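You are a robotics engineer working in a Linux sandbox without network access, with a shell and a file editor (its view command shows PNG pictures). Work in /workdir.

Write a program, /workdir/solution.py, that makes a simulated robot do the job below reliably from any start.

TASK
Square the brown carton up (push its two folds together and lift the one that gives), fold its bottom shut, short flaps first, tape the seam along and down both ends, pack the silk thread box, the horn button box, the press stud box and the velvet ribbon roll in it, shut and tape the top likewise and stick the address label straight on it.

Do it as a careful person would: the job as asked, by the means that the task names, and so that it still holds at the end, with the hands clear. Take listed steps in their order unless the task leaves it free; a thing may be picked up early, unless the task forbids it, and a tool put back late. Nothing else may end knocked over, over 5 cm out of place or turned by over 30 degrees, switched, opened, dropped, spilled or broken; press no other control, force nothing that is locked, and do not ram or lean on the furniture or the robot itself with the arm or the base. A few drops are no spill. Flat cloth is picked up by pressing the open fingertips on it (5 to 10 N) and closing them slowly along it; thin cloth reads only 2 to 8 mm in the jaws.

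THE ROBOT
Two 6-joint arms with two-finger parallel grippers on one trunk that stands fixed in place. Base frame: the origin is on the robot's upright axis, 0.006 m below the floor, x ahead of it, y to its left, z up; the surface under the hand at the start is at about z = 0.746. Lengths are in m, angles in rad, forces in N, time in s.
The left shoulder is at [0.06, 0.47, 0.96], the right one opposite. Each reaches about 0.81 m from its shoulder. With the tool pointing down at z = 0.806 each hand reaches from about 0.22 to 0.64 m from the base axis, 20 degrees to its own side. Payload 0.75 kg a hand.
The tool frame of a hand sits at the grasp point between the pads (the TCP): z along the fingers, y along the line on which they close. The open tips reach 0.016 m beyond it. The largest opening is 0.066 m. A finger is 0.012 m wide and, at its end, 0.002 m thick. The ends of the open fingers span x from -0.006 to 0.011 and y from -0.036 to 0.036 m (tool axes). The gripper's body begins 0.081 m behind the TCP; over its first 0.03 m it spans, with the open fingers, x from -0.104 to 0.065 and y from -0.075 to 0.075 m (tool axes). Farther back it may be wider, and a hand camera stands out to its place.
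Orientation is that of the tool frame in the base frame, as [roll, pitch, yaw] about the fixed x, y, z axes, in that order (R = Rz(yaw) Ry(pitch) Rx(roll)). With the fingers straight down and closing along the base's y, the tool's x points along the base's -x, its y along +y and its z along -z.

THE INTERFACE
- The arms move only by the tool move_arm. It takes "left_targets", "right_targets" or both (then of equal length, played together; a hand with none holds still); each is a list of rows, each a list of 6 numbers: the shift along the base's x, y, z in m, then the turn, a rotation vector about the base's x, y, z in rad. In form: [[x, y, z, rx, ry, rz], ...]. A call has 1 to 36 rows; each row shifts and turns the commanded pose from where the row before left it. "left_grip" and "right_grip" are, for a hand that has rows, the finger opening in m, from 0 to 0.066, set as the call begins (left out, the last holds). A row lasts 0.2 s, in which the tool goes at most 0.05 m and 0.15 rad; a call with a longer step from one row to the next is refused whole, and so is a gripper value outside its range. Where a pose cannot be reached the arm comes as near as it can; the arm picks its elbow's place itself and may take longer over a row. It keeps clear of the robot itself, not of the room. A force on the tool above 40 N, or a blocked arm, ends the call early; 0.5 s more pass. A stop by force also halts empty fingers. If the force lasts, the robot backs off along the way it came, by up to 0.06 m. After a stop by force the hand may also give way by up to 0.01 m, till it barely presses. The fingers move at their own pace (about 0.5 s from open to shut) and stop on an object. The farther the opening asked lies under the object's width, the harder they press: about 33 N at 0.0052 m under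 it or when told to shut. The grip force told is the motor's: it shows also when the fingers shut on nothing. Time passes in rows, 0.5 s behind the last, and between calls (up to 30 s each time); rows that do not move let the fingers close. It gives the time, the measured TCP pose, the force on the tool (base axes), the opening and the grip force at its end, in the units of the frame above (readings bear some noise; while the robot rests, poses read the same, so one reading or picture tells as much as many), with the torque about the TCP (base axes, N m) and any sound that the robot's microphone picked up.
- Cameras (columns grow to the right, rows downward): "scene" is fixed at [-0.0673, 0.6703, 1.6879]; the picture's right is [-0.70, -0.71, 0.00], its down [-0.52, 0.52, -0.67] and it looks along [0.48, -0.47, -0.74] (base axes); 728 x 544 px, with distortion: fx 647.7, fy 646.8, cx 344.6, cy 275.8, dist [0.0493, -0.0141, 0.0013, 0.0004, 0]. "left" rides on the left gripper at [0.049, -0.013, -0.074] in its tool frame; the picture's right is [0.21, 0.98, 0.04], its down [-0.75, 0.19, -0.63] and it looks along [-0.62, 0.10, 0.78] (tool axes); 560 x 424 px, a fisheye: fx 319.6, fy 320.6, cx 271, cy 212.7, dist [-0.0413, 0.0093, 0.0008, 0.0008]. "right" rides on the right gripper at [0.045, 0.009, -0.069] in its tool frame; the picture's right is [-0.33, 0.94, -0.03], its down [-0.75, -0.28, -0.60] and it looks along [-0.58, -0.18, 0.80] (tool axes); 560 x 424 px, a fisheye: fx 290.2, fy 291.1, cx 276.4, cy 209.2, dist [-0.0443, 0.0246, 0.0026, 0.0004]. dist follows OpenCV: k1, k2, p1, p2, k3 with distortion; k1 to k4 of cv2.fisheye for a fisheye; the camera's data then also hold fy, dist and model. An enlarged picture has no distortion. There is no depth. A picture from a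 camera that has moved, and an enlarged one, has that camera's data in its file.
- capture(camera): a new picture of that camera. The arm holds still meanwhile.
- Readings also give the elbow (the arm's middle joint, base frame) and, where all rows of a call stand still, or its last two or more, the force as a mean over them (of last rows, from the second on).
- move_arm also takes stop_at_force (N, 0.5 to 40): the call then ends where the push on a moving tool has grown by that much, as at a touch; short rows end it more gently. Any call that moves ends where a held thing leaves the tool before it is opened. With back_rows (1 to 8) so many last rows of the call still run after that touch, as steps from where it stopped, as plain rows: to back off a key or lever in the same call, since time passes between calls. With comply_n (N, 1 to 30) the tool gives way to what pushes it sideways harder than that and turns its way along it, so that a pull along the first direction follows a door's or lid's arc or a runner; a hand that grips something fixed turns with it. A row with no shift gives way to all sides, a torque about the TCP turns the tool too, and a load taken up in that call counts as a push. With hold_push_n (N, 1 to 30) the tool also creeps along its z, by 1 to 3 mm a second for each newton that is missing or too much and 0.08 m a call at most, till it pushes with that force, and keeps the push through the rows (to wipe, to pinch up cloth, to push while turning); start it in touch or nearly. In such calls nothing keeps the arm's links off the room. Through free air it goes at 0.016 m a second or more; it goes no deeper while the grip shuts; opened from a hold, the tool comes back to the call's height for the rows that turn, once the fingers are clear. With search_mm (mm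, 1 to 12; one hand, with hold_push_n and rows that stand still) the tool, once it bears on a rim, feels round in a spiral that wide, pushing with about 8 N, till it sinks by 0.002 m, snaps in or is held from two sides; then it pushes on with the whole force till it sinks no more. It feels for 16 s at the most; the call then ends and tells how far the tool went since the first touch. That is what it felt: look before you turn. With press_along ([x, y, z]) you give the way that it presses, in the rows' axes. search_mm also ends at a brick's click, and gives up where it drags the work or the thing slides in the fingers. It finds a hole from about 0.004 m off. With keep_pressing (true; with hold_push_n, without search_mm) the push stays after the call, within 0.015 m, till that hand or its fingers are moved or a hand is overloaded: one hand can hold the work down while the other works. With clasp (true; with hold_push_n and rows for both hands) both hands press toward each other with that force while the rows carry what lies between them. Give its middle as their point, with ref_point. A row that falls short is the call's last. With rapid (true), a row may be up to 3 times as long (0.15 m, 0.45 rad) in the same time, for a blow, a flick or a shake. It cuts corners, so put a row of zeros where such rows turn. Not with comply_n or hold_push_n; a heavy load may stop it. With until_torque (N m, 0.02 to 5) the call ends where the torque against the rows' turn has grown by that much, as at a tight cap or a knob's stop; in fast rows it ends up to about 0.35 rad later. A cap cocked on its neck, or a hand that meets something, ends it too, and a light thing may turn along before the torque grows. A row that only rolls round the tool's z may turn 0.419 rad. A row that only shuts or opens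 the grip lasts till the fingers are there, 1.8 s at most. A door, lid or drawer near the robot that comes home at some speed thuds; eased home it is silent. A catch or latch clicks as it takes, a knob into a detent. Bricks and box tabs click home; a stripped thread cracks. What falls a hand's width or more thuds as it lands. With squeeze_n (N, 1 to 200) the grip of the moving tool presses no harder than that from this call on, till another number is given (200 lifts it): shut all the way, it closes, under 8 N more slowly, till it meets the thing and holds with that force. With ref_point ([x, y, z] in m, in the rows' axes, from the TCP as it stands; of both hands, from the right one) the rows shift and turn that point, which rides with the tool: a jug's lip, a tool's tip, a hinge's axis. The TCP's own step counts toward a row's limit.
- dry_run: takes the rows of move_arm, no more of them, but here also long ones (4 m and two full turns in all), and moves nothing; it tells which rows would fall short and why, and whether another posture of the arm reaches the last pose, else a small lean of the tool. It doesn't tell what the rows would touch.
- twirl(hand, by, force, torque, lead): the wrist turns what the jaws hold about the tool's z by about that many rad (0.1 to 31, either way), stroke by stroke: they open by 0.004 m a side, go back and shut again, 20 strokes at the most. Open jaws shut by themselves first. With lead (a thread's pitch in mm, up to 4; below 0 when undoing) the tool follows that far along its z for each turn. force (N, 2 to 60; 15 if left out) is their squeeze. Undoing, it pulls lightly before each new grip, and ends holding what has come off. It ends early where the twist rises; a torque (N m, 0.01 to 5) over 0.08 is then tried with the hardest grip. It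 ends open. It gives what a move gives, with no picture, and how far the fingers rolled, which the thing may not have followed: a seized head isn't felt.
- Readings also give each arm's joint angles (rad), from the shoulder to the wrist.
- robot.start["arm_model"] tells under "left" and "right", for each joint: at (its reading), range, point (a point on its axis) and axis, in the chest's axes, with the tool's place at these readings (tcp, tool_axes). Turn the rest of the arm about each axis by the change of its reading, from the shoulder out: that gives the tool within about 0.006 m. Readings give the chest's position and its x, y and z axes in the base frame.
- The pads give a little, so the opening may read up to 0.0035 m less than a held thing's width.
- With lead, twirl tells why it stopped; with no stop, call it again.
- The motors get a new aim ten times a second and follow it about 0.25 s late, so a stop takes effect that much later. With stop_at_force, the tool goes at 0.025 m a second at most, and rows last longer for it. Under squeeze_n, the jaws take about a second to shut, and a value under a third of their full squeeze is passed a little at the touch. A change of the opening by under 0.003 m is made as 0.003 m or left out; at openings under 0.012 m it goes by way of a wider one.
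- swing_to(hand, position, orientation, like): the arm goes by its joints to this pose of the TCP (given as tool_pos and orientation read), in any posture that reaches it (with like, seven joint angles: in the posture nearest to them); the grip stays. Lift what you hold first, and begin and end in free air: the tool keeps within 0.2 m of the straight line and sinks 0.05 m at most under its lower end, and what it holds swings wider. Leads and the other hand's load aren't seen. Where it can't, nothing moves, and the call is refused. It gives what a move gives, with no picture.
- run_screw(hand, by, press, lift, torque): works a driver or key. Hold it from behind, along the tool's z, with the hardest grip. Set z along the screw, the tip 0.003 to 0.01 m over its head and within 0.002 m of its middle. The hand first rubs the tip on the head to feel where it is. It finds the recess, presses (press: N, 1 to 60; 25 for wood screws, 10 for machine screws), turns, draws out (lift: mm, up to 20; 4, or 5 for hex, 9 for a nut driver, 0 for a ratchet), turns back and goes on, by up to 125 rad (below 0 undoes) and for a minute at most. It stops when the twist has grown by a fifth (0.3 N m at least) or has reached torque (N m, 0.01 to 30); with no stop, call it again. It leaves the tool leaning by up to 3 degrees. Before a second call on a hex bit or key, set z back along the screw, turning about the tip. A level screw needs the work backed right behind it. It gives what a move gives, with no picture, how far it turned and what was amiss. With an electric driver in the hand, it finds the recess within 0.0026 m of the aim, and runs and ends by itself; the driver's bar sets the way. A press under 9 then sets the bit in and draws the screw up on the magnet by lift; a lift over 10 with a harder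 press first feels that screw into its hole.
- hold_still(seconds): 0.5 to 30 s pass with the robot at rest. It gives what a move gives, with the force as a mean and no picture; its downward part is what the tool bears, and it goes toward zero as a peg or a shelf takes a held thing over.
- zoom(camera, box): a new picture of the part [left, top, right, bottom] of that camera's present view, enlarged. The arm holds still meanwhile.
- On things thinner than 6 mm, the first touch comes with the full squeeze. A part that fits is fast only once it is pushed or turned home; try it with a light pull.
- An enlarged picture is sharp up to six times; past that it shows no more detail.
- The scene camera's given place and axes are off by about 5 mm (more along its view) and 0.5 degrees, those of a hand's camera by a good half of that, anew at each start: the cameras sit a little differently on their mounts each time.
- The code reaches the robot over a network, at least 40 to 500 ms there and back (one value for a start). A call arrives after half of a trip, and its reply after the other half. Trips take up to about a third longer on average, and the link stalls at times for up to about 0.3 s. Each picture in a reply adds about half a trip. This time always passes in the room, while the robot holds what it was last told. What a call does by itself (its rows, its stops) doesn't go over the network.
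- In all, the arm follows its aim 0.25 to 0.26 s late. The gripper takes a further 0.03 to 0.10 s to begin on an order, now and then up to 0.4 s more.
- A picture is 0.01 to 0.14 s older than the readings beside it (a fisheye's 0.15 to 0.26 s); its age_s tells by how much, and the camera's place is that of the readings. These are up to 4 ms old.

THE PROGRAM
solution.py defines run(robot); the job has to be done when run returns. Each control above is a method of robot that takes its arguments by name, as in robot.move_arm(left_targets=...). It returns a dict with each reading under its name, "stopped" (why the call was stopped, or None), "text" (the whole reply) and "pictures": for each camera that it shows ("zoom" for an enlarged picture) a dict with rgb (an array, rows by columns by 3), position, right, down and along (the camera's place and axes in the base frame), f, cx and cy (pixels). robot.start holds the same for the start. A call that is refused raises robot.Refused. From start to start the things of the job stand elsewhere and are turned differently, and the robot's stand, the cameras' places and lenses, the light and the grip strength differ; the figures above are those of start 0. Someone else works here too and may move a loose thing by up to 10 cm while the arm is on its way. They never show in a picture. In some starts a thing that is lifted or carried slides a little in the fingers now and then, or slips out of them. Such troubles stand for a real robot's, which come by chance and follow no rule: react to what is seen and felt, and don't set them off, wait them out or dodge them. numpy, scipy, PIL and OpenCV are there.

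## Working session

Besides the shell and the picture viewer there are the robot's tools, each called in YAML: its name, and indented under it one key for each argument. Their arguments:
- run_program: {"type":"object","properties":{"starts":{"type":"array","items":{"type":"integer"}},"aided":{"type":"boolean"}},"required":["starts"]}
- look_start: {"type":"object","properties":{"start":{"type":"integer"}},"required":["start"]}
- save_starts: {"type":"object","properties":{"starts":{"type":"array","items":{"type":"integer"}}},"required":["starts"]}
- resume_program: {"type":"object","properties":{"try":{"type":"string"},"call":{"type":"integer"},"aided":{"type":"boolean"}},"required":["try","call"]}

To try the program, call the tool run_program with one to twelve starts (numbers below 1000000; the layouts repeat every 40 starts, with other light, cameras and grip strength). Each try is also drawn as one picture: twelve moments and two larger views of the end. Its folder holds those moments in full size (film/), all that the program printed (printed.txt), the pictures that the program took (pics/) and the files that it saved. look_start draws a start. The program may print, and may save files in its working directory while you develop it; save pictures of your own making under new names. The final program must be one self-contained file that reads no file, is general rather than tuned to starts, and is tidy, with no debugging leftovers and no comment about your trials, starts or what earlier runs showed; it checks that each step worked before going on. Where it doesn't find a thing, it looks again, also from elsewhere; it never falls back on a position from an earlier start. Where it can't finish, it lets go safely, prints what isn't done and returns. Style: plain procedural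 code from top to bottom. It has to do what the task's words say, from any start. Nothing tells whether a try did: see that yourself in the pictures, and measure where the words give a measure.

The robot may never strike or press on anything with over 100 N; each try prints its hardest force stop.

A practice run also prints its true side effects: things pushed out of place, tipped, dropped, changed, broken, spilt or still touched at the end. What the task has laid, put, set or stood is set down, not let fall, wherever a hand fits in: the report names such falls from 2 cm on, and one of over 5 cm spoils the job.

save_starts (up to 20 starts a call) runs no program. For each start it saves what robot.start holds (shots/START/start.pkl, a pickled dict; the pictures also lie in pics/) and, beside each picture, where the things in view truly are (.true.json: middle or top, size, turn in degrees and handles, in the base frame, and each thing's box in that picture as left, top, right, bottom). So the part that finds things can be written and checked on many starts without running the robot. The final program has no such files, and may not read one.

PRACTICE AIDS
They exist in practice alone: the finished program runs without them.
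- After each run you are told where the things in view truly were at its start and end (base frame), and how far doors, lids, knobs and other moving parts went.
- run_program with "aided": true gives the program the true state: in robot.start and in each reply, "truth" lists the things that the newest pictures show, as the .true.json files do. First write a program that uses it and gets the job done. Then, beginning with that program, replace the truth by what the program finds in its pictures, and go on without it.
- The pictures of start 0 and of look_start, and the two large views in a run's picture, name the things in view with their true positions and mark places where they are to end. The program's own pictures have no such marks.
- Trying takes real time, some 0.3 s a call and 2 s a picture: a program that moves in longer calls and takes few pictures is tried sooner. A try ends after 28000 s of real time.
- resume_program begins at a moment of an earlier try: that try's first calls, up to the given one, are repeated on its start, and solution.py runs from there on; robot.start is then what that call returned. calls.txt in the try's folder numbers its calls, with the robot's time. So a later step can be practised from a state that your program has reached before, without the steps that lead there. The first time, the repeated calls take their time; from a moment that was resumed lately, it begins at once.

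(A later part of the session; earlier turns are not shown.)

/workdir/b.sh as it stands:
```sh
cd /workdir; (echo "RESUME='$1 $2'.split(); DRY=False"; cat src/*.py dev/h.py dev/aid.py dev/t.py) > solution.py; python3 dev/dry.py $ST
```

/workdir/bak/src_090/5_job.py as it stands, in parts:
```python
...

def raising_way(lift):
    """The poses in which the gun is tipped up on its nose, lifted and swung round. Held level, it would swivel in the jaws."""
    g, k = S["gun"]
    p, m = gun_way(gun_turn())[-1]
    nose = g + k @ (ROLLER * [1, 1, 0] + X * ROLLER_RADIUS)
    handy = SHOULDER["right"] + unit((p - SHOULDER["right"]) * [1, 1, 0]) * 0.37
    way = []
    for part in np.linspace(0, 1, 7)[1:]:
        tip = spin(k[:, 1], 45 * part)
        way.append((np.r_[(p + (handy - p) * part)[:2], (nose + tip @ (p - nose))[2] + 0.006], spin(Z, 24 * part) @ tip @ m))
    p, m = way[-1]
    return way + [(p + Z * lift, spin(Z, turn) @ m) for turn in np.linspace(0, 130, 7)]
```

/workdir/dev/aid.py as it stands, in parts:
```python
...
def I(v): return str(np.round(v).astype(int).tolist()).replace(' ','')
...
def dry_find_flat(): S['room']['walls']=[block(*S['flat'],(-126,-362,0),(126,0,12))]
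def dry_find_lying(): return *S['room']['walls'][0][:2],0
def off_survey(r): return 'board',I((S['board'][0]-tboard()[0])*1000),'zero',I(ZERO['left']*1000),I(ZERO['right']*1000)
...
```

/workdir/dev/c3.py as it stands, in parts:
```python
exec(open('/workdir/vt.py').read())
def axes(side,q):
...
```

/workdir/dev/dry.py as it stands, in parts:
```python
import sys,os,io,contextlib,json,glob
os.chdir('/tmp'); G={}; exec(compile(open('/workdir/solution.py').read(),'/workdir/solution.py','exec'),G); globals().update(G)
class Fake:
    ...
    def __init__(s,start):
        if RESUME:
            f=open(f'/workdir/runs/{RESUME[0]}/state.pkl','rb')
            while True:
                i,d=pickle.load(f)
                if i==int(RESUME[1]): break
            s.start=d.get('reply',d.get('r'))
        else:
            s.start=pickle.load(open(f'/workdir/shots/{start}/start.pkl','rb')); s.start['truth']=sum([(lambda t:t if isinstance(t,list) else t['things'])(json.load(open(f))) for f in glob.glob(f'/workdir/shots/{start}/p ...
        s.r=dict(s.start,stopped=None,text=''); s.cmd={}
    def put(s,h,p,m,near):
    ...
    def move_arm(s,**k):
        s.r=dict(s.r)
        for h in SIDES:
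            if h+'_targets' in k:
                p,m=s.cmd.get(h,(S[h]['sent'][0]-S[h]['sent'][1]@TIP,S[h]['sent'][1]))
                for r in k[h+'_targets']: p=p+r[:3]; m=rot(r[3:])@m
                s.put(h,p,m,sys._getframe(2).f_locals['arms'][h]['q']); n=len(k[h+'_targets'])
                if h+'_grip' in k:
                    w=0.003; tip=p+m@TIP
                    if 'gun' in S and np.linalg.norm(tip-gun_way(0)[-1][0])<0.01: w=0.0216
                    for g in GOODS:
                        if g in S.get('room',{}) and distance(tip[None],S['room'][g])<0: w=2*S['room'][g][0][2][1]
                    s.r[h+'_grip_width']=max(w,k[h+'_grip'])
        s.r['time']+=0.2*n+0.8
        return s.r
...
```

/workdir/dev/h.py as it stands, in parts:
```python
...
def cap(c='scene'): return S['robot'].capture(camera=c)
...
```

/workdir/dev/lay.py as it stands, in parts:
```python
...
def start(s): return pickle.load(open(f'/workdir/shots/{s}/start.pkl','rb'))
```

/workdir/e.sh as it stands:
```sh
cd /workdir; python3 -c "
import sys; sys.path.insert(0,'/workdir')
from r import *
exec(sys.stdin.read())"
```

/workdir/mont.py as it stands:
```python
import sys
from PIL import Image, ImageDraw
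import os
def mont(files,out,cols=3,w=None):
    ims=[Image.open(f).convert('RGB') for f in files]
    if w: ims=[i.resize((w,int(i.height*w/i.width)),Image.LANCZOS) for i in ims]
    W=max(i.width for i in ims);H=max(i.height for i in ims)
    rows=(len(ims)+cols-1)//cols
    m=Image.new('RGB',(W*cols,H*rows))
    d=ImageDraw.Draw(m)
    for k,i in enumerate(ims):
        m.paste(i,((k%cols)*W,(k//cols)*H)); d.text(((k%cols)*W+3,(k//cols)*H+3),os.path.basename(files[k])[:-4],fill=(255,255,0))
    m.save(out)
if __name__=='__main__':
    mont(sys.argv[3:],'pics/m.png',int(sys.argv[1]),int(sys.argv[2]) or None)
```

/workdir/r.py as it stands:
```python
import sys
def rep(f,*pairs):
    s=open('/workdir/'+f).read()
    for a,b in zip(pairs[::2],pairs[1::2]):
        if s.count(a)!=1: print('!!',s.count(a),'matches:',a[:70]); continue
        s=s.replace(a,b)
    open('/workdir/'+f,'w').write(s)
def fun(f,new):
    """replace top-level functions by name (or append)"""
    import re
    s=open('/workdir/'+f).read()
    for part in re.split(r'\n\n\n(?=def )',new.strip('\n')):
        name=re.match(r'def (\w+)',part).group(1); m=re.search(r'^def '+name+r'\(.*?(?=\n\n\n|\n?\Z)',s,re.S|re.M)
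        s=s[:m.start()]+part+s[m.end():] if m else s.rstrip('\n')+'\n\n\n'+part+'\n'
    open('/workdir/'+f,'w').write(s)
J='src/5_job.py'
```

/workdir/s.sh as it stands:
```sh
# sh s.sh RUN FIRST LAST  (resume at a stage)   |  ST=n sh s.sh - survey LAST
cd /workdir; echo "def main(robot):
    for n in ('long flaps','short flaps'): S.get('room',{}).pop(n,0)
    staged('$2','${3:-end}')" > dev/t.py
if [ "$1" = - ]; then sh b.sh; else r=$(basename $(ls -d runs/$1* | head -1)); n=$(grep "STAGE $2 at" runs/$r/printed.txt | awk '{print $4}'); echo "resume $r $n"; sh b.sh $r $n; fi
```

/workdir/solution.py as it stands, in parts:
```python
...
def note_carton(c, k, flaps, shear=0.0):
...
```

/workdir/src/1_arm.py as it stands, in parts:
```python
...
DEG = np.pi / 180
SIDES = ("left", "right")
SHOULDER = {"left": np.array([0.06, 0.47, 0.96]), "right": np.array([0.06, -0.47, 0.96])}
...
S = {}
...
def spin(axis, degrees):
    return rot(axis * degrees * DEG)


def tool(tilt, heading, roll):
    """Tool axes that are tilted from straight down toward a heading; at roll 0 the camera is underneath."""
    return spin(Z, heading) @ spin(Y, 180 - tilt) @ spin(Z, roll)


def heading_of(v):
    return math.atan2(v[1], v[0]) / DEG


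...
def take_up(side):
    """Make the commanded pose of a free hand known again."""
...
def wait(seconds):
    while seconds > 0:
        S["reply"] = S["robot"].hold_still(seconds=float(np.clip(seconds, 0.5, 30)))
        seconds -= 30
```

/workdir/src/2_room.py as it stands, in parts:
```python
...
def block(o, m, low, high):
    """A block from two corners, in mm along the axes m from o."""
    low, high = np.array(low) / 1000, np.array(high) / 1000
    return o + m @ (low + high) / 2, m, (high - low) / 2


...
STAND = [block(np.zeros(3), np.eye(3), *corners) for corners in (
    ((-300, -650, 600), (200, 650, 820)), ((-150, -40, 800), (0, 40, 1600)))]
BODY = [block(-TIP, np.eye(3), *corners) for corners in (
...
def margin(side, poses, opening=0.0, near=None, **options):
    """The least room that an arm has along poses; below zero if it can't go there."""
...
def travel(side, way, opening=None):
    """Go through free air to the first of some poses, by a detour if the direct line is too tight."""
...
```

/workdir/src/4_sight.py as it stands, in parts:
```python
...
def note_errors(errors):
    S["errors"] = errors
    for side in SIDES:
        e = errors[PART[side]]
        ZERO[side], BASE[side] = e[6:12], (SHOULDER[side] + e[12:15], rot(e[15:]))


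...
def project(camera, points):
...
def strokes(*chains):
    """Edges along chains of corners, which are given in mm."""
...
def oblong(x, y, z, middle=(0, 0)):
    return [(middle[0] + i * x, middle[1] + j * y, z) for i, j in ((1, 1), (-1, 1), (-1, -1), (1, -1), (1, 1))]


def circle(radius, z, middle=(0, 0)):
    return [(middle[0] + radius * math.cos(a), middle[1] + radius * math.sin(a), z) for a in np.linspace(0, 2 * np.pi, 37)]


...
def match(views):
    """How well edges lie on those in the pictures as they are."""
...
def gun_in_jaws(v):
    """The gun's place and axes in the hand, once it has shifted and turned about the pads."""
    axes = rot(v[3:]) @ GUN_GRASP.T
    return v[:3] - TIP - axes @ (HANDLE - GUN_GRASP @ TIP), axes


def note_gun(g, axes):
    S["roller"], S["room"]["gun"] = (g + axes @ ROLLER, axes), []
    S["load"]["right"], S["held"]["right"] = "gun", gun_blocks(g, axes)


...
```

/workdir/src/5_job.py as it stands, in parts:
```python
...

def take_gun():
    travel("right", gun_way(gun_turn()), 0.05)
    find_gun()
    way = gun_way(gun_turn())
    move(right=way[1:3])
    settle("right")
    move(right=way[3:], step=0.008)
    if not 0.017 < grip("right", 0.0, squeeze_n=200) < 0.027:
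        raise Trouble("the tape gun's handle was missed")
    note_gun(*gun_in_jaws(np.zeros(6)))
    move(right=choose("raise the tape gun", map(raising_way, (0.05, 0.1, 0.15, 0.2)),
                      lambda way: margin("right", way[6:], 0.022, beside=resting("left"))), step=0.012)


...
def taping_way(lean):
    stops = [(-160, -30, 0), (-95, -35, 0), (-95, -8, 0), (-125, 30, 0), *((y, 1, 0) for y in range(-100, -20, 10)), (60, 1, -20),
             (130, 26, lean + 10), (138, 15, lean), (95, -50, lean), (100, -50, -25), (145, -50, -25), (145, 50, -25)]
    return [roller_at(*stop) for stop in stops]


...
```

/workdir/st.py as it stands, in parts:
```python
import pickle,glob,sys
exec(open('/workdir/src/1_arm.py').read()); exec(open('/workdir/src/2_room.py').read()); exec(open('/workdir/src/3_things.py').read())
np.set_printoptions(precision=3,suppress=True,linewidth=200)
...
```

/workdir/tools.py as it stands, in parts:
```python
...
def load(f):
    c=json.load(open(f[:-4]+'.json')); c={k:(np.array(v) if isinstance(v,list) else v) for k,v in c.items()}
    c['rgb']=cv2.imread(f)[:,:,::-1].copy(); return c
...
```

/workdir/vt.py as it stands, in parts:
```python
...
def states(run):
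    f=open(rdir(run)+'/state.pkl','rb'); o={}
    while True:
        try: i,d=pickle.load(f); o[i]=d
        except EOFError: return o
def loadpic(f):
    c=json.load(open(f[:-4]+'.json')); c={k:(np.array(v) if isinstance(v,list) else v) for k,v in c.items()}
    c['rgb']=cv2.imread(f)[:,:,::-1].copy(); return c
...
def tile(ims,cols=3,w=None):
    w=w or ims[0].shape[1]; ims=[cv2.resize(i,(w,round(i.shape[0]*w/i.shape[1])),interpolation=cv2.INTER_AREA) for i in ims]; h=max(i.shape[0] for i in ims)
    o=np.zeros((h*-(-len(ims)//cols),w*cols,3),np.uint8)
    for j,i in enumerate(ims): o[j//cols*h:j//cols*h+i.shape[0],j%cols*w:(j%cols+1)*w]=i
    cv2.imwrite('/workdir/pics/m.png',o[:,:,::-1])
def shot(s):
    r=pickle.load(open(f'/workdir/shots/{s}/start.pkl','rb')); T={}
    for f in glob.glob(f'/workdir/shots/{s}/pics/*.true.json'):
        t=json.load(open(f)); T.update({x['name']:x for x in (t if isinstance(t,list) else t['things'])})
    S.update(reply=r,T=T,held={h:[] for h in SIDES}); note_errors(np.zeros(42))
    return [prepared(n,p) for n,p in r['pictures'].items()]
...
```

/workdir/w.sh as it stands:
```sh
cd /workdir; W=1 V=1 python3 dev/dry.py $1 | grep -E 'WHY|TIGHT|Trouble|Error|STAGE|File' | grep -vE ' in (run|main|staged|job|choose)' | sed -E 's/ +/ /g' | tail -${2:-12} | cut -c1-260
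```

```bash
cd /workdir && sh e.sh <<'EOF'
o=open('/workdir/bak/src_090/5_job.py').read(); w=o[o.index('def raising_way'):].strip('\n').replace('+ 0.006]','+ 0.01]')
rep(J,'def take_gun():',w+'\n\n\ndef take_gun():')
EOF
ST=7 sh s.sh - survey end; sh d.sh 5 9 12 17 > /tmp/a.txt & sh d.sh 18 8 10; wait; cat /tmp/a.txt
```

```text
91 R[ 478 -267 1070] e[0 0 0] 0d F[0 1 0] g21.6   
92 R[ 476 -263 1070] e[0 0 0] 0d F[0 1 0] g21.6   
Traceback (most recent call last):
  File "/workdir/solution.py", line 1823, in seal
  File "/workdir/solution.py", line 1581, in tape
  File "/workdir/solution.py", line 1568, in roll_wall
Trouble: the tape doesn't take

END 92 250
18: [seal1] push the left flap: 8 (1s); [seal1] push the right flap: 15 (1s); [seal1] move the left hand: -0 (1s); [seal1] Trouble: there is no room to tape the seam; [seal1] END 82 242; 
8: [square] reach the right fold: 7; [seal1] push the left flap: 8 (1s); [seal1] push the right flap: 15 (1s); [seal1] tape the seam: -2; [seal1] Trouble: the tape doesn't take; [seal1] END 103 278; 
10: [seal1] push the left flap: 8 (1s); [seal1] push the right flap: 15 (1s); [seal1] tape the seam: 3; [seal1] Trouble: the tape doesn't take; [seal1] END 93 255; 
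5: [seal1] push the left flap: 8 (1s); [seal1] push the right flap: 15 (1s); [seal1] tape the seam: -3; [seal1] Trouble: the tape doesn't take; [seal1] END 92 259; 
9: [seal1] push the left flap: 8 (1s); [seal1] push the right flap: 15 (1s); [seal1] tape the seam: -3; [seal1] Trouble: the tape doesn't take; [seal1] END 93 254; 
12: [seal1] push the left flap: 8 (1s); [seal1] push the right flap: 15 (1s); [seal1] Trouble: the tape doesn't take; [seal1] END 101 274; 
17: [seal1] push the left flap: 8 (1s); [seal1] push the right flap: 15 (1s); [seal1] Trouble: the tape doesn't take; [seal1] END 104 293; 
```

```bash
cd /workdir && sed -i "s/s.r=dict(s.start,stopped=None,text='')/s.r=dict(s.start,stopped=None,text='')/; s/        s.r\['time'\]+=0.2\*n+0.8/        s.r['time']+=0.2*n+0.8; f=sys._getframe(5); s.r['heard']='rip' if f.f_code.co_name=='roll_wall' and f.f_locals.get('depth',0)>=24 else ''/" dev/dry.py; sh w.sh 18 4; sh w.sh 5 30 | grep -A1 'tape the'; python3 - <<'EOF'
exec(open('/workdir/vt.py').read())
st=states('090'); S.update(st[226]); note_errors(np.zeros(42)); S['load']={}; S['room']={}
for rel in (30,36):
  note_gun(*gun_in_jaws(np.r_[0,0,0,0,(36-rel)*DEG,0]))
  for x,y in ((.36,-.14),(.36,-.2),(.39,-.14),(.39,-.18),(.39,-.22),(.42,-.18),(.42,-.22),(.45,-.2)):
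    o=[]
    for dy in (-14,-7,0,7):
      c=np.array([x,y,.88]); k=spin(Z,heading_of(c-SHOULDER['right'])+dy); S['carton']=c,k
      o.append('/'.join(f"{margin('right',taping_way(l)[-6:],0.022)*1000:.0f}" for l in (-62,-55,-48)).replace('-1000','X'))
    print(rel,x,y,*o,sep='  ')
EOF
```

```text
 WHY r z[ 0.9 0.12 -0.42] robot:0 robot:-22 robot:3 . . (-0.9,1.2,0.7)
 File "/workdir/solution.py", line 1823, in seal
 File "/workdir/solution.py", line 1578, in tape
Trouble: there is no room to tape the seam
 TIGHT tape the seam: -3 (0s)
 WHY r z[ 0.87 0.15 -0.46] (-1.1,1.3,0.8) robot:-3 . . . (-0.9,1.2,0.8)
--
 TIGHT tape the seam: -3 (0s)
 WHY r z[ 0.87 0.15 -0.46] (-1.2,1.2,1.0) robot:-3 . . . (-1.0,1.1,1.0)
30  0.36  -0.14  -36/-25/-12  -59/-41/-23  -69/-49/-22  -23/-9/-20
30  0.36  -0.2  -19/-9/-17  -40/-27/-9  -44/-22/-39  -24/-12/3
30  0.39  -0.14  -6/-6/3  -19/-29/-15  -41/-22/-37  -37/-14/-32
30  0.39  -0.18  -1/7/15  -8/-17/-6  -31/-13/-26  -20/-36/-15
30  0.39  -0.22  17/23/31  -12/-4/6  -16/-27/-13  -38/-21/1
30  0.42  -0.18  41/46/54  12/21/31  -17/-4/12  -14/-27/-9
30  0.42  -0.22  49/59/69  27/35/44  1/12/24  -28/-14/3
30  0.45  -0.2  36/47/58  57/65/74  31/42/53  2/16/33
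36  0.36  -0.14  -38/-26/-12  -57/-43/-26  -77/-56/-33  -40/-26/-37
36  0.36  -0.2  -19/-8/-17  -42/-29/-10  -60/-38/-10  -18/-30/-15
36  0.39  -0.14  4/4/4  -21/-7/-18  -39/-20/-34  -55/-31/-49
36  0.39  -0.18  9/9/16  -10/-20/-8  -29/-12/-25  -38/-14/-32
36  0.39  -0.22  20/25/33  -14/-5/6  -17/-28/-14  -23/-39/-17
36  0.42  -0.18  18/34/48  10/19/30  -14/-3/10  -12/-25/-6
36  0.42  -0.22  39/51/62  26/34/44  -1/9/21  -26/-11/5
36  0.45  -0.2  X/22/39  49/58/68  29/39/51  5/19/35
```

```bash
cd /workdir && cat > dev/t.py <<'EOF'
def main(robot):
    for s in SIDES: take_up(s)
    S['room']={"board": [block(np.zeros(3), np.eye(3), (200, -900, 600), (900, 600, 850))]}
    for p,m in (((0.42,0.2,1.1),tool(50,-140,0)),((0.33,0.0,1.0),tool(40,-110,0))):
        travel('left',[(np.array(p),m)]); wait(0.5); cap('left')
    travel('right',[(np.array((0.4,-0.75,1.0)),tool(25,-230,0))]); wait(0.5); cap('right')
EOF
ST=13 sh b.sh
```

```text
END 12 21
```

run_program:
  starts: [13]

```text
start 13: the program ran to its end; ended at 27 s after 12 calls; force stops 0; side effects: none; picture: runs/091_start13/film.png
truly, at the start (base frame, m): brown carton middle [0.415, -0.335, 0.761], turned -105.0 degrees; silk thread box middle [0.339, -0.075, 0.774], turned -119.0 degrees; brown carton inside top [0.372, -0.323, 0.838], turned -105.0 degrees; horn button box middle [0.375, 0.029, 0.773], turned -15.0 degrees; press stud box middle [0.444, -0.028, 0.771], turned -82.0 degrees; velvet ribbon roll middle [0.395, -0.15, 0.772], turned -38.0 degrees; address label middle [0.548, -0.138, 0.834], turned -105.0 degrees; brown carton back wall middle [0.375, -0.479, 0.77], turned to 178.0 degrees (shut 90.0, open 0.0); black project board middle [0.39, -0.405,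 0.753], turned -105.0 degrees; brown carton back bottom flap middle [0.29, -0.455, 0.77], turned to 0.0 degrees (shut 90.0, open 0.0); brown carton left wall middle [0.423, -0.306, 0.767], turned to 2.0 degrees (shut 90.0, open 0.0); brown carton back top flap middle [0.461, -0.503, 0.77], turned to 0.0 degrees (shut 90.0, open 0.0); brown carton front bottom flap middle [0.33, -0.311, 0.761], turned to 0.0 degrees (shut 90.0, open 0.0); brown carton left bottom flap middle [0.341, -0.283, 0.767], turned to 0.0 degrees (shut 90.0, open 0.0); brown carton front top flap middle [0.501, -0.358, 0.761], turned to 0.0 degrees (shut 90.0, open 0.0); brown carton left top flap middle [0.505, -0.328, 0.767], turned to 0.0 degrees (shut 90.0, open 0.0)
truly, at the end (base frame, m): brown carton middle [0.415, -0.335, 0.761], turned -105.0 degrees; silk thread box middle [0.339, -0.075, 0.774], turned -119.0 degrees; brown carton inside top [0.372, -0.323, 0.838], turned -105.0 degrees; horn button box middle [0.375, 0.029, 0.773], turned -15.0 degrees; press stud box middle [0.444, -0.028, 0.771], turned -82.0 degrees; velvet ribbon roll middle [0.395, -0.15, 0.772], turned -38.0 degrees; address label middle [0.548, -0.138, 0.834], turned -105.0 degrees; red tape gun middle [0.313, -0.717, 0.788], turned -5.0 degrees; brown carton right top flap middle [0.449, -0.531, 0.763], turned to -0.0 degrees (shut 90.0, open 0.0); brown carton right wall middle [0.367, -0.508, 0.763], turned to 2.0 degrees (shut 90.0, open 0.0); brown carton back top flap middle [0.461, -0.503, 0.77], turned to 0.0 degrees (shut 90.0, open 0.0); label feeder middle [0.573, -0.145, 0.797], turned -105.0 degrees; brown carton back wall middle [0.375, -0.479, 0.77], turned to 178.0 degrees (shut 90.0,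 open 0.0); brown carton left bottom flap middle [0.341, -0.283, 0.767], turned to 0.0 degrees (shut 90.0, open 0.0); brown carton right bottom flap middle [0.285, -0.485, 0.763], turned to -0.0 degrees (shut 90.0, open 0.0); brown carton back bottom flap middle [0.29, -0.455, 0.77], turned to 0.0 degrees (shut 90.0, open 0.0)
truly, parts that move: brown carton back wall turns from 90 (shut) to 0 (open) degrees: 178 at the start, 178 to 178 on the way, 178 at the end; brown carton back bottom flap turns from 90 (shut) to 0 (open) degrees: 0 at the start, 0 to 0 on the way, 0 at the end; brown carton left wall turns from 90 (shut) to 0 (open) degrees: 2 at the start, 2 to 2 on the way, 2 at the end; brown carton back top flap turns from 90 (shut) to 0 (open) degrees: 0 at the start, 0 to 0 on the way, 0 at the end; brown carton front bottom flap turns from 90 (shut) to 0 (open) degrees: 0 at the start, 0 to 0 on the way, 0 at the end; brown carton left bottom flap turns from 90 (shut) to 0 (open) degrees: 0 at the start, 0 to 0 on the way, 0 at the end; brown carton front top flap turns from 90 (shut) to 0 (open) degrees: 0 at the start, 0 to 0 on the way, 0 at the end; brown carton left top flap turns from 90 (shut) to 0 (open) degrees: 0 at the start, 0 to 0 on the way, 0 at the end
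```

```bash
cd /workdir && python3 mont.py 3 500 $(ls runs/091*/pics/*.png | grep -v 000_ | tail -3)
```

```text
(no output)
```

View /workdir/pics/m.png

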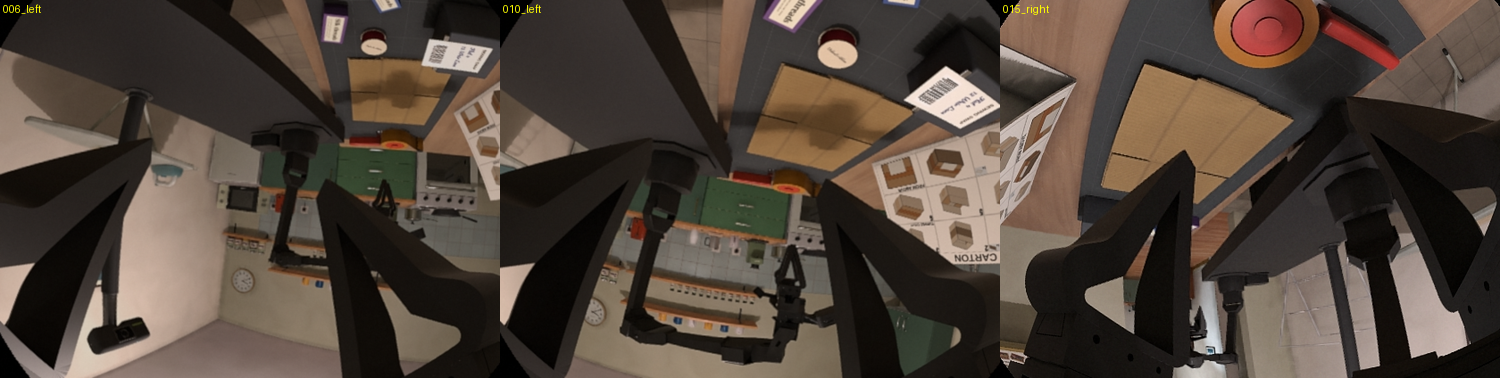

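```bash
cd /workdir && python3 - <<'EOF'
exec(open('/workdir/vt.py').read())
from scipy.optimize import least_squares
C=[]
for f in ('006_left','010_left','015_right'):
    p=loadpic(f'runs/091_start13/pics/{f}.png'); p['axes']=np.column_stack([p[a] for a in('right','down','along')]); C.append(p)
def tri(*obs,x0=(0,0,.85)):
    s=least_squares(lambda p:np.concatenate([project(C[i],p)-np.array([u-500*i,v])*1.12 for i,u,v in obs]),x0); return (s.x*1000).round(),s.fun.round()
print('mast foot',tri((0,137,96),(2,1328,247)))
print('right front top corner',tri((0,328,135),(1,718,171),(2,1352,112),x0=(.2,-.6,.82)))
print('right front bottom corner',tri((0,344,136),(1,732,172),(2,1345,96),x0=(.2,-.6,.82)))
E=strokes(oblong(200,600,820,(0,0)),oblong(200,600,780,(0,0)),[(-100,0,820),(-100,0,1500)])
ims=[]
for c in C:
    im=(255*(c['rgb']/255.)**0.5).astype(np.uint8)
    for u in project(c,E[::2,0]): cv2.circle(im,tuple(np.rint(u).astype(int).tolist()),1,(0,255,0),-1)
    ims.append(im)
tile(ims,3,500)
EOF
```

```text
mast foot (array([-243.,   13.,  824.]), array([-2.,  5., -4., -6.]))
right front top corner (array([ 113., -588.,  771.]), array([ 2.,  7., -4., -3., -2., -2.]))
right front bottom corner (array([ 151., -615.,  767.]), array([-3.,  8., -4., -1., -4., -3.]))
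```

View /workdir/pics/m.png

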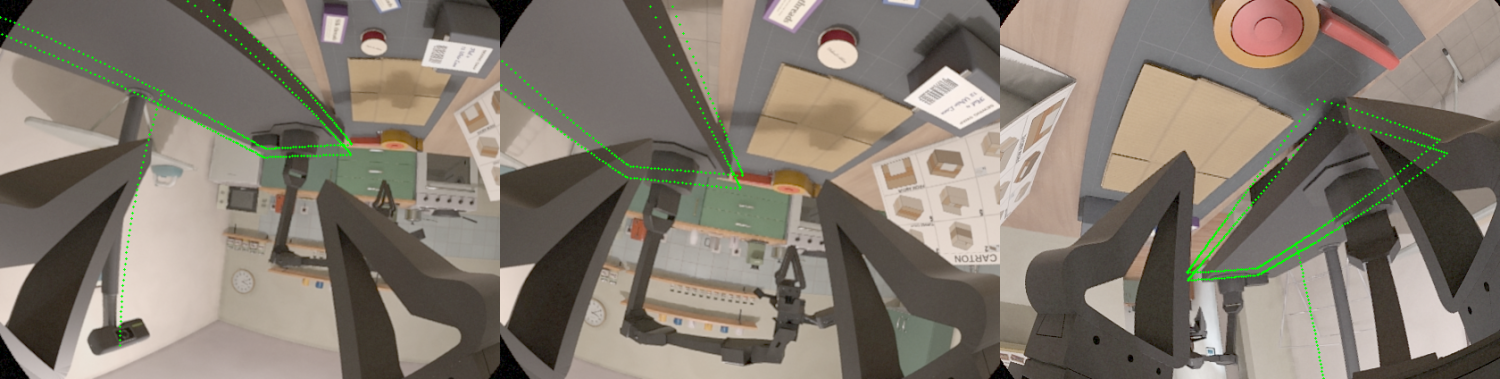

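```bash
cd /workdir && python3 - <<'EOF'
exec(open('/workdir/vt.py').read())
C=[[c for c in shot(n) if c['name']=='scene'][0] for n in range(20)]
for c in C: c['robot']=[]
R=[]
for x in range(110,220,4):
    for z in range(760,860,4):
        E=strokes([(x,-380,z),(x,380,z)])[::2]; R.append((round(match([(c,E,[]) for c in C])),x,z))
print(sorted(R)[::-1][:8])
_,x,z=max(R); R=[]
for y in range(500,700,4): R.append((round(match([(c,strokes([(x,-y,z),(-100,-y,z)],[(x,-y,z),(x,-y,z-30)]),[]) for c in C])),y))
print(sorted(R)[::-1][:4])
EOF
```

```text
[(295, 182, 796), (281, 182, 788), (281, 182, 784), (268, 182, 792), (252, 182, 848), (252, 182, 780), (248, 182, 844), (242, 182, 800)]
[(49, 500), (44, 504), (33, 508), (24, 516)]
```

```bash
cd /workdir && python3 - <<'EOF'
exec(open('/workdir/vt.py').read())
ims=[]
for n in (13,14,17):
    c=[c for c in shot(n) if c['name']=='scene'][0]; print(c['position'])
    im=(255*(c['rgb']/255.)**0.5).astype(np.uint8)
    for E,col in((strokes([(182,-600,820),(182,600,820)]),(0,255,0)),(strokes([(150,-600,820),(150,600,820)]),(255,0,0))):
      for u in project(c,E[::2,0]): cv2.circle(im,tuple(np.rint(u).astype(int).tolist()),1,col,-1)
    ims.append(im)
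tile(ims,3,520)
EOF
```

```text
[0.56 0.42 1.47]
[ 0.1  -0.46  1.76]
[-0.02  0.37  1.57]
```

View /workdir/pics/m.png

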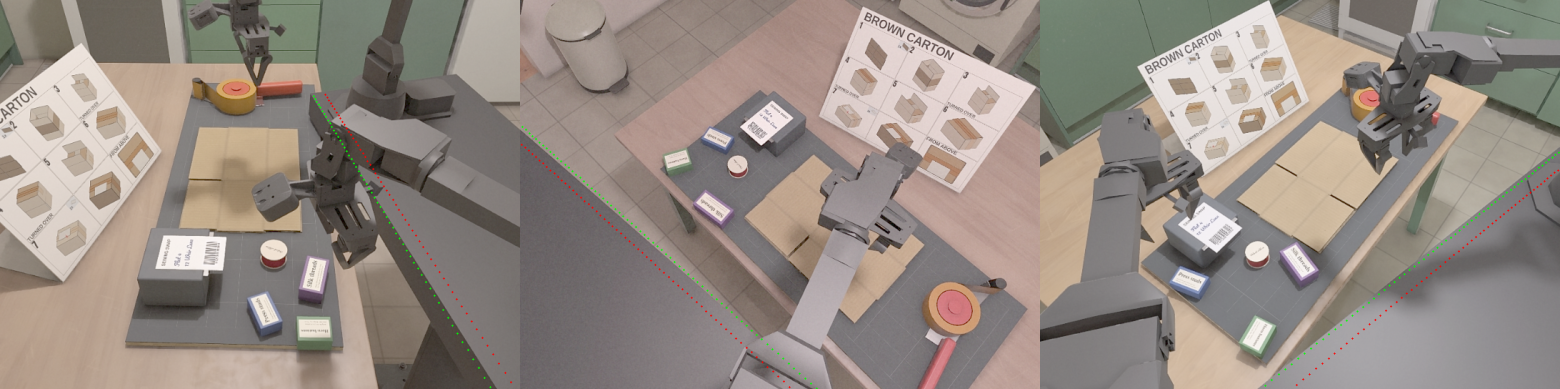

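```bash
cd /workdir && sh e.sh <<'EOF'
rep('src/2_room.py','((-300, -650, 600), (200, 650, 820)), ((-150, -40, 800), (0, 40, 1600))','((-300, -610, 775), (182, 610, 820)), ((-290, -50, 820), (-180, 50, 1600))')
EOF
ST=7 sh s.sh - survey end; sh d.sh 5 9 12 17 > /tmp/a.txt & sh d.sh 18 8 10; wait; cat /tmp/a.txt
```

```text
END 361 1049
18: [seal1] push the left flap: 8 (1s); [seal1] push the right flap: 15 (1s); [silk] pack the silk thread box: 5; [horn] pack the horn button box: 4; [press] pack the press stud box: 5; [velvet] pack the velvet ribbon roll: 1; [seal2] push the left flap: 13 (1s); [end] END 367 1062; 
8: [square] reach the right fold: 7; [seal1] push the left flap: 8 (1s); [seal1] push the right flap: 15 (1s); [silk] pack the silk thread box: 6; [horn] pack the horn button box: 4; [press] pack the press stud box: 4; [velvet] move the left hand: -2 (2s); [velvet] pack the velvet ribbon roll: 1; [seal2] push the left flap: 13 (1s); [end] END 359 1021; 
10: [seal1] push the left flap: 8 (1s); [seal1] push the right flap: 15 (1s); [silk] pack the silk thread box: 6; [horn] pack the horn button box: 4; [press] pack the press stud box: 5; [velvet] move the left hand: -3 (1s); [velvet] pack the velvet ribbon roll: 2; [seal2] push the left flap: 13 (1s); [end] END 351 1018; 
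5: [seal1] push the left flap: 8 (1s); [seal1] push the right flap: 15 (1s); [silk] pack the silk thread box: 5; [horn] pack the horn button box: 5; [press] pack the press stud box: 7; [velvet] pack the velvet ribbon roll: 2; [seal2] push the left flap: 13 (1s); [end] END 359 1040; 
9: [seal1] push the left flap: 8 (1s); [seal1] push the right flap: 15 (1s); [turn] turn the carton over: 5; [silk] pack the silk thread box: 5; [horn] pack the horn button box: 3; [press] pack the press stud box: 5; [velvet] pack the velvet ribbon roll: 2; [seal2] push the left flap: 13 (1s); [end] END 362 1063; 
12: [seal1] push the left flap: 8 (1s); [seal1] push the right flap: 15 (1s); [silk] pack the silk thread box: 7; [horn] pack the horn button box: 4; [press] pack the press stud box: 6; [velvet] pack the velvet ribbon roll: 2; [seal2] push the left flap: 13 (1s); [end] END 356 1012; 
17: [seal1] push the left flap: 8 (1s); [seal1] push the right flap: 15 (1s); [silk] pack the silk thread box: 6; [horn] pack the horn button box: 4; [press] take the press stud box: 6; [press] pack the press stud box: 5; [velvet] pack the velvet ribbon roll: 3; [seal2] push the left flap: 13 (1s); [end] END 372 1079; 
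```

```bash
cd /workdir && sh e.sh <<'EOF'
rep('dev/dry.py',"s.start=pickle.load(open(f'/workdir/shots/{start}/start.pkl','rb'));","n=start; start%=20; s.start=pickle.load(open(f'/workdir/shots/{start}/start.pkl','rb'));",
"        s.r=dict(s.start,stopped=None","""            if n>=100:
                g=G['RNG']=np.random.default_rng(n); b=[dict(t) for t in s.start['truth'] if 'board' in t['name']][0]; yaw=g.uniform(-15,15); R=spin(Z,yaw-90-b['yaw'])
                o=np.array([g.uniform(.405,.515)+.001*yaw,-.205+.004*yaw+g.uniform(-.12,.1),g.uniform(.736,.755)]); print('LAYOUT',I(o*1000),round(yaw))
                for t in s.start['truth']:
                    if 'centre' in t: t['centre']=list(o+R@(np.array(t['centre'])-b['centre']))
                    if 'yaw' in t: t['yaw']+=yaw-90-b['yaw']
                    if 'foot_top_z' in t: t['foot_top_z']=[z+o[2]-b['centre'][2] for z in t['foot_top_z']]
        s.r=dict(s.start,stopped=None""","open('/workdir/solution.py')","open(os.environ.get('SOL','/workdir/solution.py'))")
rep('dev/aid.py','def dry_find_lying():','''RNG=None
def dry_find_carton(*free):
    if RNG and len(free)==2:
        c,k=S['carton']; note_carton(c+RNG.normal(0,0.008,3)*[1,1,0],spin(Z,RNG.normal(0,2))@k,S['flaps'],S['shear'])
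def dry_find_lying():''')
EOF
cat > c.sh <<'EOF'
# coverage: sh c.sh starts...   (only failures and very tight places)
cd /workdir; cp solution.py /tmp/sol_c.py; echo $* | tr ' ' '\n' | xargs -P 2 -I{} sh -c 'echo "{}: $(SOL=/tmp/sol_c.py V=1 OMP_NUM_THREADS=1 nice python3 dev/dry.py {} | grep -E "TIGHT.*: -([3-9]|[0-9][0-9])|Trouble|Error|STAGE|LAYOUT" | awk "/STAGE/{st=\$2;next}{printf \"[%s] %s; \",st,\$0}" | sed -E "s/ +/ /g; s/TIGHT |Trouble: |there is no room to |\[\] LAYOUT //g; s/ \([0-9]+s\)//g")"' | sort -n
EOF
ST=107 sh s.sh - survey end; (sh c.sh $(seq 0 19) $(seq 100 139) > /tmp/cov.txt 2>&1 &)
```

```text
END 358 1046
```

run_program:
  starts: [5,8,12,17]
  aided: true

```text
start 5: the program ran to its end; ended at 1773 s after 742 calls; force stops 5, the hardest at 46 N; side effects: swap gun is still touched; picture: runs/092_start5/film.png
truly, at the start (base frame, m): brown carton middle [0.472, -0.018, 0.747], turned -78.0 degrees; silk thread box middle [0.278, 0.161, 0.761], turned 115.0 degrees; brown carton inside top [0.429, -0.028, 0.824], turned -78.0 degrees; horn button box middle [0.282, 0.283, 0.76], turned -42.0 degrees; press stud box middle [0.371, 0.286, 0.758], turned -38.0 degrees; velvet ribbon roll middle [0.381, 0.182, 0.76], turned -131.0 degrees; address label middle [0.5, 0.217, 0.82], turned -78.0 degrees; label feeder middle [0.525, 0.223, 0.783], turned -78.0 degrees; brown carton left bottom flap middle [0.383, -0.006, 0.753], turned to 0.0 degrees (shut 90.0, open 0.0); brown carton front bottom flap middle [0.386, -0.037, 0.747], turned to 0.0 degrees (shut 90.0, open 0.0); brown carton left wall middle [0.466, 0.011, 0.753], turned to 2.0 degrees (shut 90.0, open 0.0); brown carton back bottom flap middle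 [0.416, -0.183, 0.756], turned to 0.0 degrees (shut 90.0, open 0.0); black project board middle [0.483, -0.093, 0.739], turned -78.0 degrees; brown carton right bottom flap middle [0.426, -0.212, 0.749], turned to -0.0 degrees (shut 90.0, open 0.0); brown carton back wall middle [0.503, -0.165, 0.756], turned to 178.0 degrees (shut 90.0, open 0.0); brown carton left top flap middle [0.549, 0.029, 0.753], turned to 0.0 degrees (shut 90.0, open 0.0)
truly, at the end (base frame, m): brown carton middle [0.371, 0.037, 0.797], turned -42.0 degrees; address label middle [0.5, 0.216, 0.82], turned -78.0 degrees; red tape gun middle [0.557, -0.523, 0.794], turned 119.0 degrees; brown carton left top flap middle [0.267, 0.027, 0.844], turned to 90.0 degrees (shut 90.0, open 0.0); brown carton left wall middle [0.239, 0.054, 0.797], turned to 91.2 degrees (shut 90.0, open 0.0); brown carton back top flap middle [0.291, -0.046, 0.848], turned to 90.2 degrees (shut 90.0, open 0.0); brown carton front top flap middle [0.346, 0.009, 0.848], turned to 90.3 degrees (shut 90.0, open 0.0); brown carton back wall middle [0.265, -0.074, 0.797], turned to 88.8 degrees (shut 90.0, open 0.0); brown carton right top flap middle [0.369, -0.064, 0.844], turned to 90.0 degrees (shut 90.0, open 0.0); brown carton back bottom flap middle [0.291, -0.046, 0.747], turned to 90.1 degrees (shut 90.0, open 0.0); brown carton front bottom flap middle [0.346, 0.009, 0.747], turned to 90.1 degrees (shut 90.0, open 0.0); brown carton right wall middle [0.397, -0.091, 0.797], turned to 91.2 degrees (shut 90.0, open 0.0); black project board middle [0.483, -0.094, 0.739], turned -78.0 degrees; label feeder middle [0.525, 0.221, 0.783], turned -78.0 degrees
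truly, parts that move: brown carton left bottom flap turns from 90 (shut) to 0 (open) degrees: 0 at the start, 0 to 142.3 on the way, 89.8 at the end; brown carton front bottom flap turns from 90 (shut) to 0 (open) degrees: 0 at the start, -1.5 to 90.3 on the way, 90.1 at the end; brown carton left wall turns from 90 (shut) to 0 (open) degrees: 2 at the start, 2 to 135 on the way, 91.2 at the end; brown carton back bottom flap turns from 90 (shut) to 0 (open) degrees: 0 at the start, -3.1 to 90.3 on the way, 90.1 at the end; brown carton right bottom flap turns from 90 (shut) to 0 (open) degrees: -0 at the start, -0.1 to 107.3 on the way, 89.7 at the end; brown carton back wall turns from 90 (shut) to 0 (open) degrees: 178 at the start, 45 to 178 on the way, 88.8 at the end; brown carton left top flap turns from 90 (shut) to 0 (open) degrees: 0 at the start, -46.1 to 142.1 on the way, 90 at the end; brown carton front top flap turns from 90 (shut) to 0 (open) degrees: 0 at the start, -56.7 to 90.3 on the way, 90.3 at the end

start 8: the program ran to its end; ended at 304 s after 181 calls; force stops 2, the hardest at 40 N; side effects: none; picture: runs/092_start8/film.png
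truly, at the start (base frame, m): brown carton middle [0.48, -0.12, 0.761], turned -76.0 degrees; silk thread box middle [0.327, 0.023, 0.775], turned 99.0 degrees; brown carton inside top [0.437, -0.131, 0.838], turned -76.0 degrees; horn button box middle [0.332, 0.153, 0.774], turned 88.0 degrees; press stud box middle [0.424, 0.152, 0.772], turned 61.0 degrees; velvet ribbon roll middle [0.431, 0.022, 0.772], turned 29.0 degrees; address label middle [0.527, 0.11, 0.834], turned -83.0 degrees; brown carton front bottom flap middle [0.394, -0.142, 0.761], turned to 0.0 degrees (shut 90.0, open 0.0); brown carton left bottom flap middle [0.391, -0.111, 0.768], turned to 0.0 degrees (shut 90.0, open 0.0); brown carton back bottom flap middle [0.43, -0.287, 0.77], turned to 0.0 degrees (shut 90.0, open 0.0); black project board middle [0.485, -0.198, 0.753], turned -83.0 degrees; brown carton left wall middle [0.473, -0.091, 0.768], turned to 2.0 degrees (shut 90.0, open 0.0); brown carton right bottom flap middle [0.441, -0.315, 0.764], turned to -0.0 degrees (shut 90.0, open 0.0); brown carton back wall middle [0.516, -0.266, 0.77], turned to 178.0 degrees (shut 90.0, open 0.0); brown carton right wall middle [0.523, -0.295, 0.764], turned to 2.0 degrees (shut 90.0, open 0.0); label feeder middle [0.553, 0.113, 0.797], turned -83.0 degrees
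truly, at the end (base frame, m): brown carton middle [0.465, -0.139, 0.761], turned -74.0 degrees; silk thread box middle [0.306, 0.037, 0.775], turned 60.0 degrees; brown carton inside top [0.422, -0.152, 0.838], turned -74.0 degrees; horn button box middle [0.332, 0.153, 0.774], turned 88.0 degrees; press stud box middle [0.424, 0.152, 0.772], turned 61.0 degrees; velvet ribbon roll middle [0.431, 0.022, 0.772], turned 29.0 degrees; address label middle [0.527, 0.11, 0.834], turned -83.0 degrees; red tape gun middle [0.533, -0.515, 0.788], turned 17.0 degrees; brown carton left bottom flap middle [0.375, -0.134, 0.768], turned to 0.0 degrees (shut 90.0, open 0.0); brown carton right bottom flap middle [0.433, -0.336, 0.764], turned to -0.1 degrees (shut 90.0, open 0.0); brown carton left wall middle [0.456, -0.11, 0.768], turned to 2.0 degrees (shut 90.0, open 0.0); brown carton back wall middle [0.507, -0.283, 0.77], turned to 178.0 degrees (shut 90.0, open 0.0); brown carton back bottom flap middle [0.421, -0.308, 0.77], turned to 0.1 degrees (shut 90.0, open 0.0); brown carton front bottom flap middle [0.379, -0.164, 0.761], turned to 0.0 degrees (shut 90.0, open 0.0); brown carton right top flap middle [0.597, -0.289, 0.764], turned to -0.1 degrees (shut 90.0, open 0.0); brown carton left top flap middle [0.538, -0.087, 0.768], turned to 0.0 degrees (shut 90.0, open 0.0)
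truly, parts that move: brown carton front bottom flap turns from 90 (shut) to 0 (open) degrees: 0 at the start, 0 to 0 on the way, 0 at the end; brown carton left bottom flap turns from 90 (shut) to 0 (open) degrees: 0 at the start, 0 to 0 on the way, 0 at the end; brown carton back bottom flap turns from 90 (shut) to 0 (open) degrees: 0 at the start, 0 to 0.1 on the way, 0.1 at the end; brown carton left wall turns from 90 (shut) to 0 (open) degrees: 2 at the start, 2 to 2 on the way, 2 at the end; brown carton right bottom flap turns from 90 (shut) to 0 (open) degrees: -0 at the start, -0.1 to -0 on the way, -0.1 at the end; brown carton back wall turns from 90 (shut) to 0 (open) degrees: 178 at the start, 178 to 178 on the way, 178 at the end; brown carton right wall turns from 90 (shut) to 0 (open) degrees: 2 at the start, 2 to 2 on the way, 2 at the end; brown carton left top flap turns from 90 (shut) to 0 (open) degrees: 0 at the start, 0 to 0 on the way, 0 at the end

start 12: the program ran to its end; ended at 892 s after 412 calls; force stops 0; side effects: none; picture: runs/092_start12/film.png
truly, at the start (base frame, m): brown carton middle [0.421, -0.134, 0.763], turned -100.0 degrees; silk thread box middle [0.321, 0.074, 0.777], turned 40.0 degrees; brown carton inside top [0.377, -0.126, 0.84], turned -100.0 degrees; horn button box middle [0.391, 0.228, 0.776], turned 178.0 degrees; press stud box middle [0.424, 0.124, 0.774], turned -109.0 degrees; velvet ribbon roll middle [0.396, 0.045, 0.776], turned 115.0 degrees; address label middle [0.534, 0.075, 0.836], turned -100.0 degrees; brown carton left bottom flap middle [0.342, -0.089, 0.769], turned to 0.0 degrees (shut 90.0, open 0.0); brown carton front bottom flap middle [0.333, -0.118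, 0.763], turned to 0.0 degrees (shut 90.0, open 0.0); brown carton left wall middle [0.426, -0.104, 0.769], turned to 2.0 degrees (shut 90.0, open 0.0); brown carton back bottom flap middle [0.307, -0.266, 0.772], turned to 0.0 degrees (shut 90.0, open 0.0); black project board middle [0.403, -0.207, 0.755], turned -100.0 degrees; brown carton back wall middle [0.395, -0.281, 0.772], turned to 178.0 degrees (shut 90.0, open 0.0); brown carton left top flap middle [0.51, -0.119, 0.769], turned to 0.0 degrees (shut 90.0, open 0.0); brown carton front top flap middle [0.508, -0.149, 0.763], turned to 0.0 degrees (shut 90.0, open 0.0); brown carton back top flap middle [0.482, -0.297, 0.772], turned to 0.0 degrees (shut 90.0, open 0.0)
truly, at the end (base frame, m): brown carton middle [0.421, -0.134, 0.763], turned -100.0 degrees; silk thread box middle [0.321, 0.074, 0.777], turned 40.0 degrees; brown carton inside top [0.377, -0.126, 0.84], turned -100.0 degrees; horn button box middle [0.391, 0.228, 0.776], turned 178.0 degrees; press stud box middle [0.424, 0.124, 0.774], turned -109.0 degrees; velvet ribbon roll middle [0.396, 0.045, 0.776], turned 115.0 degrees; address label middle [0.534, 0.075, 0.836], turned -100.0 degrees; red tape gun middle [0.356, -0.525, 0.79], turned 0.0 degrees; brown carton right bottom flap middle [0.306, -0.296, 0.766], turned to -0.0 degrees (shut 90.0, open 0.0); brown carton right wall middle [0.389, -0.311, 0.766], turned to 2.0 degrees (shut 90.0, open 0.0); brown carton back bottom flap middle [0.307, -0.266, 0.772], turned to 0.0 degrees (shut 90.0, open 0.0); brown carton back wall middle [0.395, -0.281, 0.772], turned to 178.0 degrees (shut 90.0, open 0.0); label feeder middle [0.559, 0.07, 0.799], turned -100.0 degrees; brown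 carton back top flap middle [0.482, -0.297, 0.772], turned to 0.0 degrees (shut 90.0, open 0.0); black project board middle [0.403, -0.207, 0.755], turned -100.0 degrees
truly, parts that move: brown carton left bottom flap turns from 90 (shut) to 0 (open) degrees: 0 at the start, 0 to 0 on the way, 0 at the end; brown carton front bottom flap turns from 90 (shut) to 0 (open) degrees: 0 at the start, 0 to 0 on the way, 0 at the end; brown carton left wall turns from 90 (shut) to 0 (open) degrees: 2 at the start, 2 to 2 on the way, 2 at the end; brown carton back bottom flap turns from 90 (shut) to 0 (open) degrees: 0 at the start, 0 to 0 on the way, 0 at the end; brown carton back wall turns from 90 (shut) to 0 (open) degrees: 178 at the start, 178 to 178 on the way, 178 at the end; brown carton left top flap turns from 90 (shut) to 0 (open) degrees: 0 at the start, 0 to 0 on the way, 0 at the end; brown carton front top flap turns from 90 (shut) to 0 (open) degrees: 0 at the start, 0 to 0 on the way, 0 at the end; brown carton back top flap turns from 90 (shut) to 0 (open) degrees: 0 at the start, 0 to 0 on the way, 0 at the end

start 17: the program ran to its end; ended at 376 s after 212 calls; force stops 1, the hardest at 49 N; side effects: the hand isn't clear of swap carton; picture: runs/092_start17/film.png
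truly, at the start (base frame, m): brown carton middle [0.491, -0.031, 0.758], turned -76.0 degrees; silk thread box middle [0.345, 0.094, 0.772], turned 175.0 degrees; brown carton inside top [0.447, -0.042, 0.835], turned -76.0 degrees; horn button box middle [0.269, 0.252, 0.771], turned 115.0 degrees; press stud box middle [0.453, 0.297, 0.769], turned -150.0 degrees; velvet ribbon roll middle [0.421, 0.15, 0.771], turned -91.0 degrees; address label middle [0.508, 0.206, 0.832], turned -76.0 degrees; label feeder middle [0.533, 0.212, 0.794], turned -76.0 degrees; brown carton left bottom flap middle [0.401, -0.023, 0.765], turned to 0.0 degrees (shut 90.0, open 0.0); brown carton front bottom flap middle [0.405, -0.053, 0.758], turned to 0.0 degrees (shut 90.0, open 0.0); brown carton back bottom flap middle [0.442, -0.198, 0.767], turned to 0.0 degrees (shut 90.0, open 0.0); brown carton left wall middle [0.483, -0.002, 0.765], turned to 2.0 degrees (shut 90.0, open 0.0); black project board middle [0.504, -0.105, 0.75], turned -76.0 degrees; brown carton back wall middle [0.528, -0.176, 0.767], turned to 178.0 degrees (shut 90.0, open 0.0); brown carton left top flap middle [0.565, 0.019, 0.765], turned to 0.0 degrees (shut 90.0, open 0.0); brown carton front top flap middle [0.577, -0.009, 0.758], turned to 0.0 degrees (shut 90.0, open 0.0)
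truly, at the end (base frame, m): brown carton middle [0.483, 0.026, 0.86], turned -75.0 degrees; silk thread box middle [0.315, 0.133, 0.772], turned -150.0 degrees; brown carton inside top [0.459, -0.056, 0.882], turned -75.0 degrees; horn button box middle [0.269, 0.252, 0.771], turned 115.0 degrees; press stud box middle [0.453, 0.297, 0.769], turned -150.0 degrees; velvet ribbon roll middle [0.421, 0.15, 0.771], turned -91.0 degrees; address label middle [0.508, 0.206, 0.832], turned -76.0 degrees; brown carton left bottom flap middle [0.413, -0.04, 0.963], turned to 0.2 degrees (shut 90.0, open 0.0); brown carton front bottom flap middle [0.397, 0.003, 0.86], turned to 0.1 degrees (shut 90.0, open 0.0); brown carton left wall middle [0.495, -0.018, 0.963], turned to 73.0 degrees (shut 90.0, open 0.0); brown carton left top flap middle [0.577, 0.004, 0.963], turned to 0.0 degrees (shut 90.0, open 0.0); brown carton front top flap middle [0.569, 0.049, 0.86], turned to 0.4 degrees (shut 90.0, open 0.0); brown carton back bottom flap middle [0.437, -0.144, 0.861], turned to 1.5 degrees (shut 90.0, open 0.0); brown carton back wall middle [0.523, -0.122, 0.861], turned to 107.0 degrees (shut 90.0, open 0.0); brown carton right bottom flap middle [0.429, -0.099, 0.759], turned to 1.2 degrees (shut 90.0, open 0.0); brown carton right wall middle [0.511, -0.077, 0.758], turned to 73.0 degrees (shut 90.0, open 0.0)
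truly, parts that move: brown carton left bottom flap turns from 90 (shut) to 0 (open) degrees: 0 at the start, -0.3 to 0.2 on the way, 0.2 at the end; brown carton front bottom flap turns from 90 (shut) to 0 (open) degrees: 0 at the start, -0.1 to 0.1 on the way, 0.1 at the end; brown carton back bottom flap turns from 90 (shut) to 0 (open) degrees: 0 at the start, 0 to 1.5 on the way, 1.5 at the end; brown carton left wall turns from 90 (shut) to 0 (open) degrees: 2 at the start, 2 to 135 on the way, 73 at the end; brown carton back wall turns from 90 (shut) to 0 (open) degrees: 178 at the start, 45 to 178 on the way, 107 at the end; brown carton left top flap turns from 90 (shut) to 0 (open) degrees: 0 at the start, 0 to 0 on the way, 0 at the end; brown carton front top flap turns from 90 (shut) to 0 (open) degrees: 0 at the start, 0 to 0.4 on the way, 0.4 at the end; brown carton back top flap turns from 90 (shut) to 0 (open) degrees: 0 at the start, 0 to 0 on the way, 0 at the end
```

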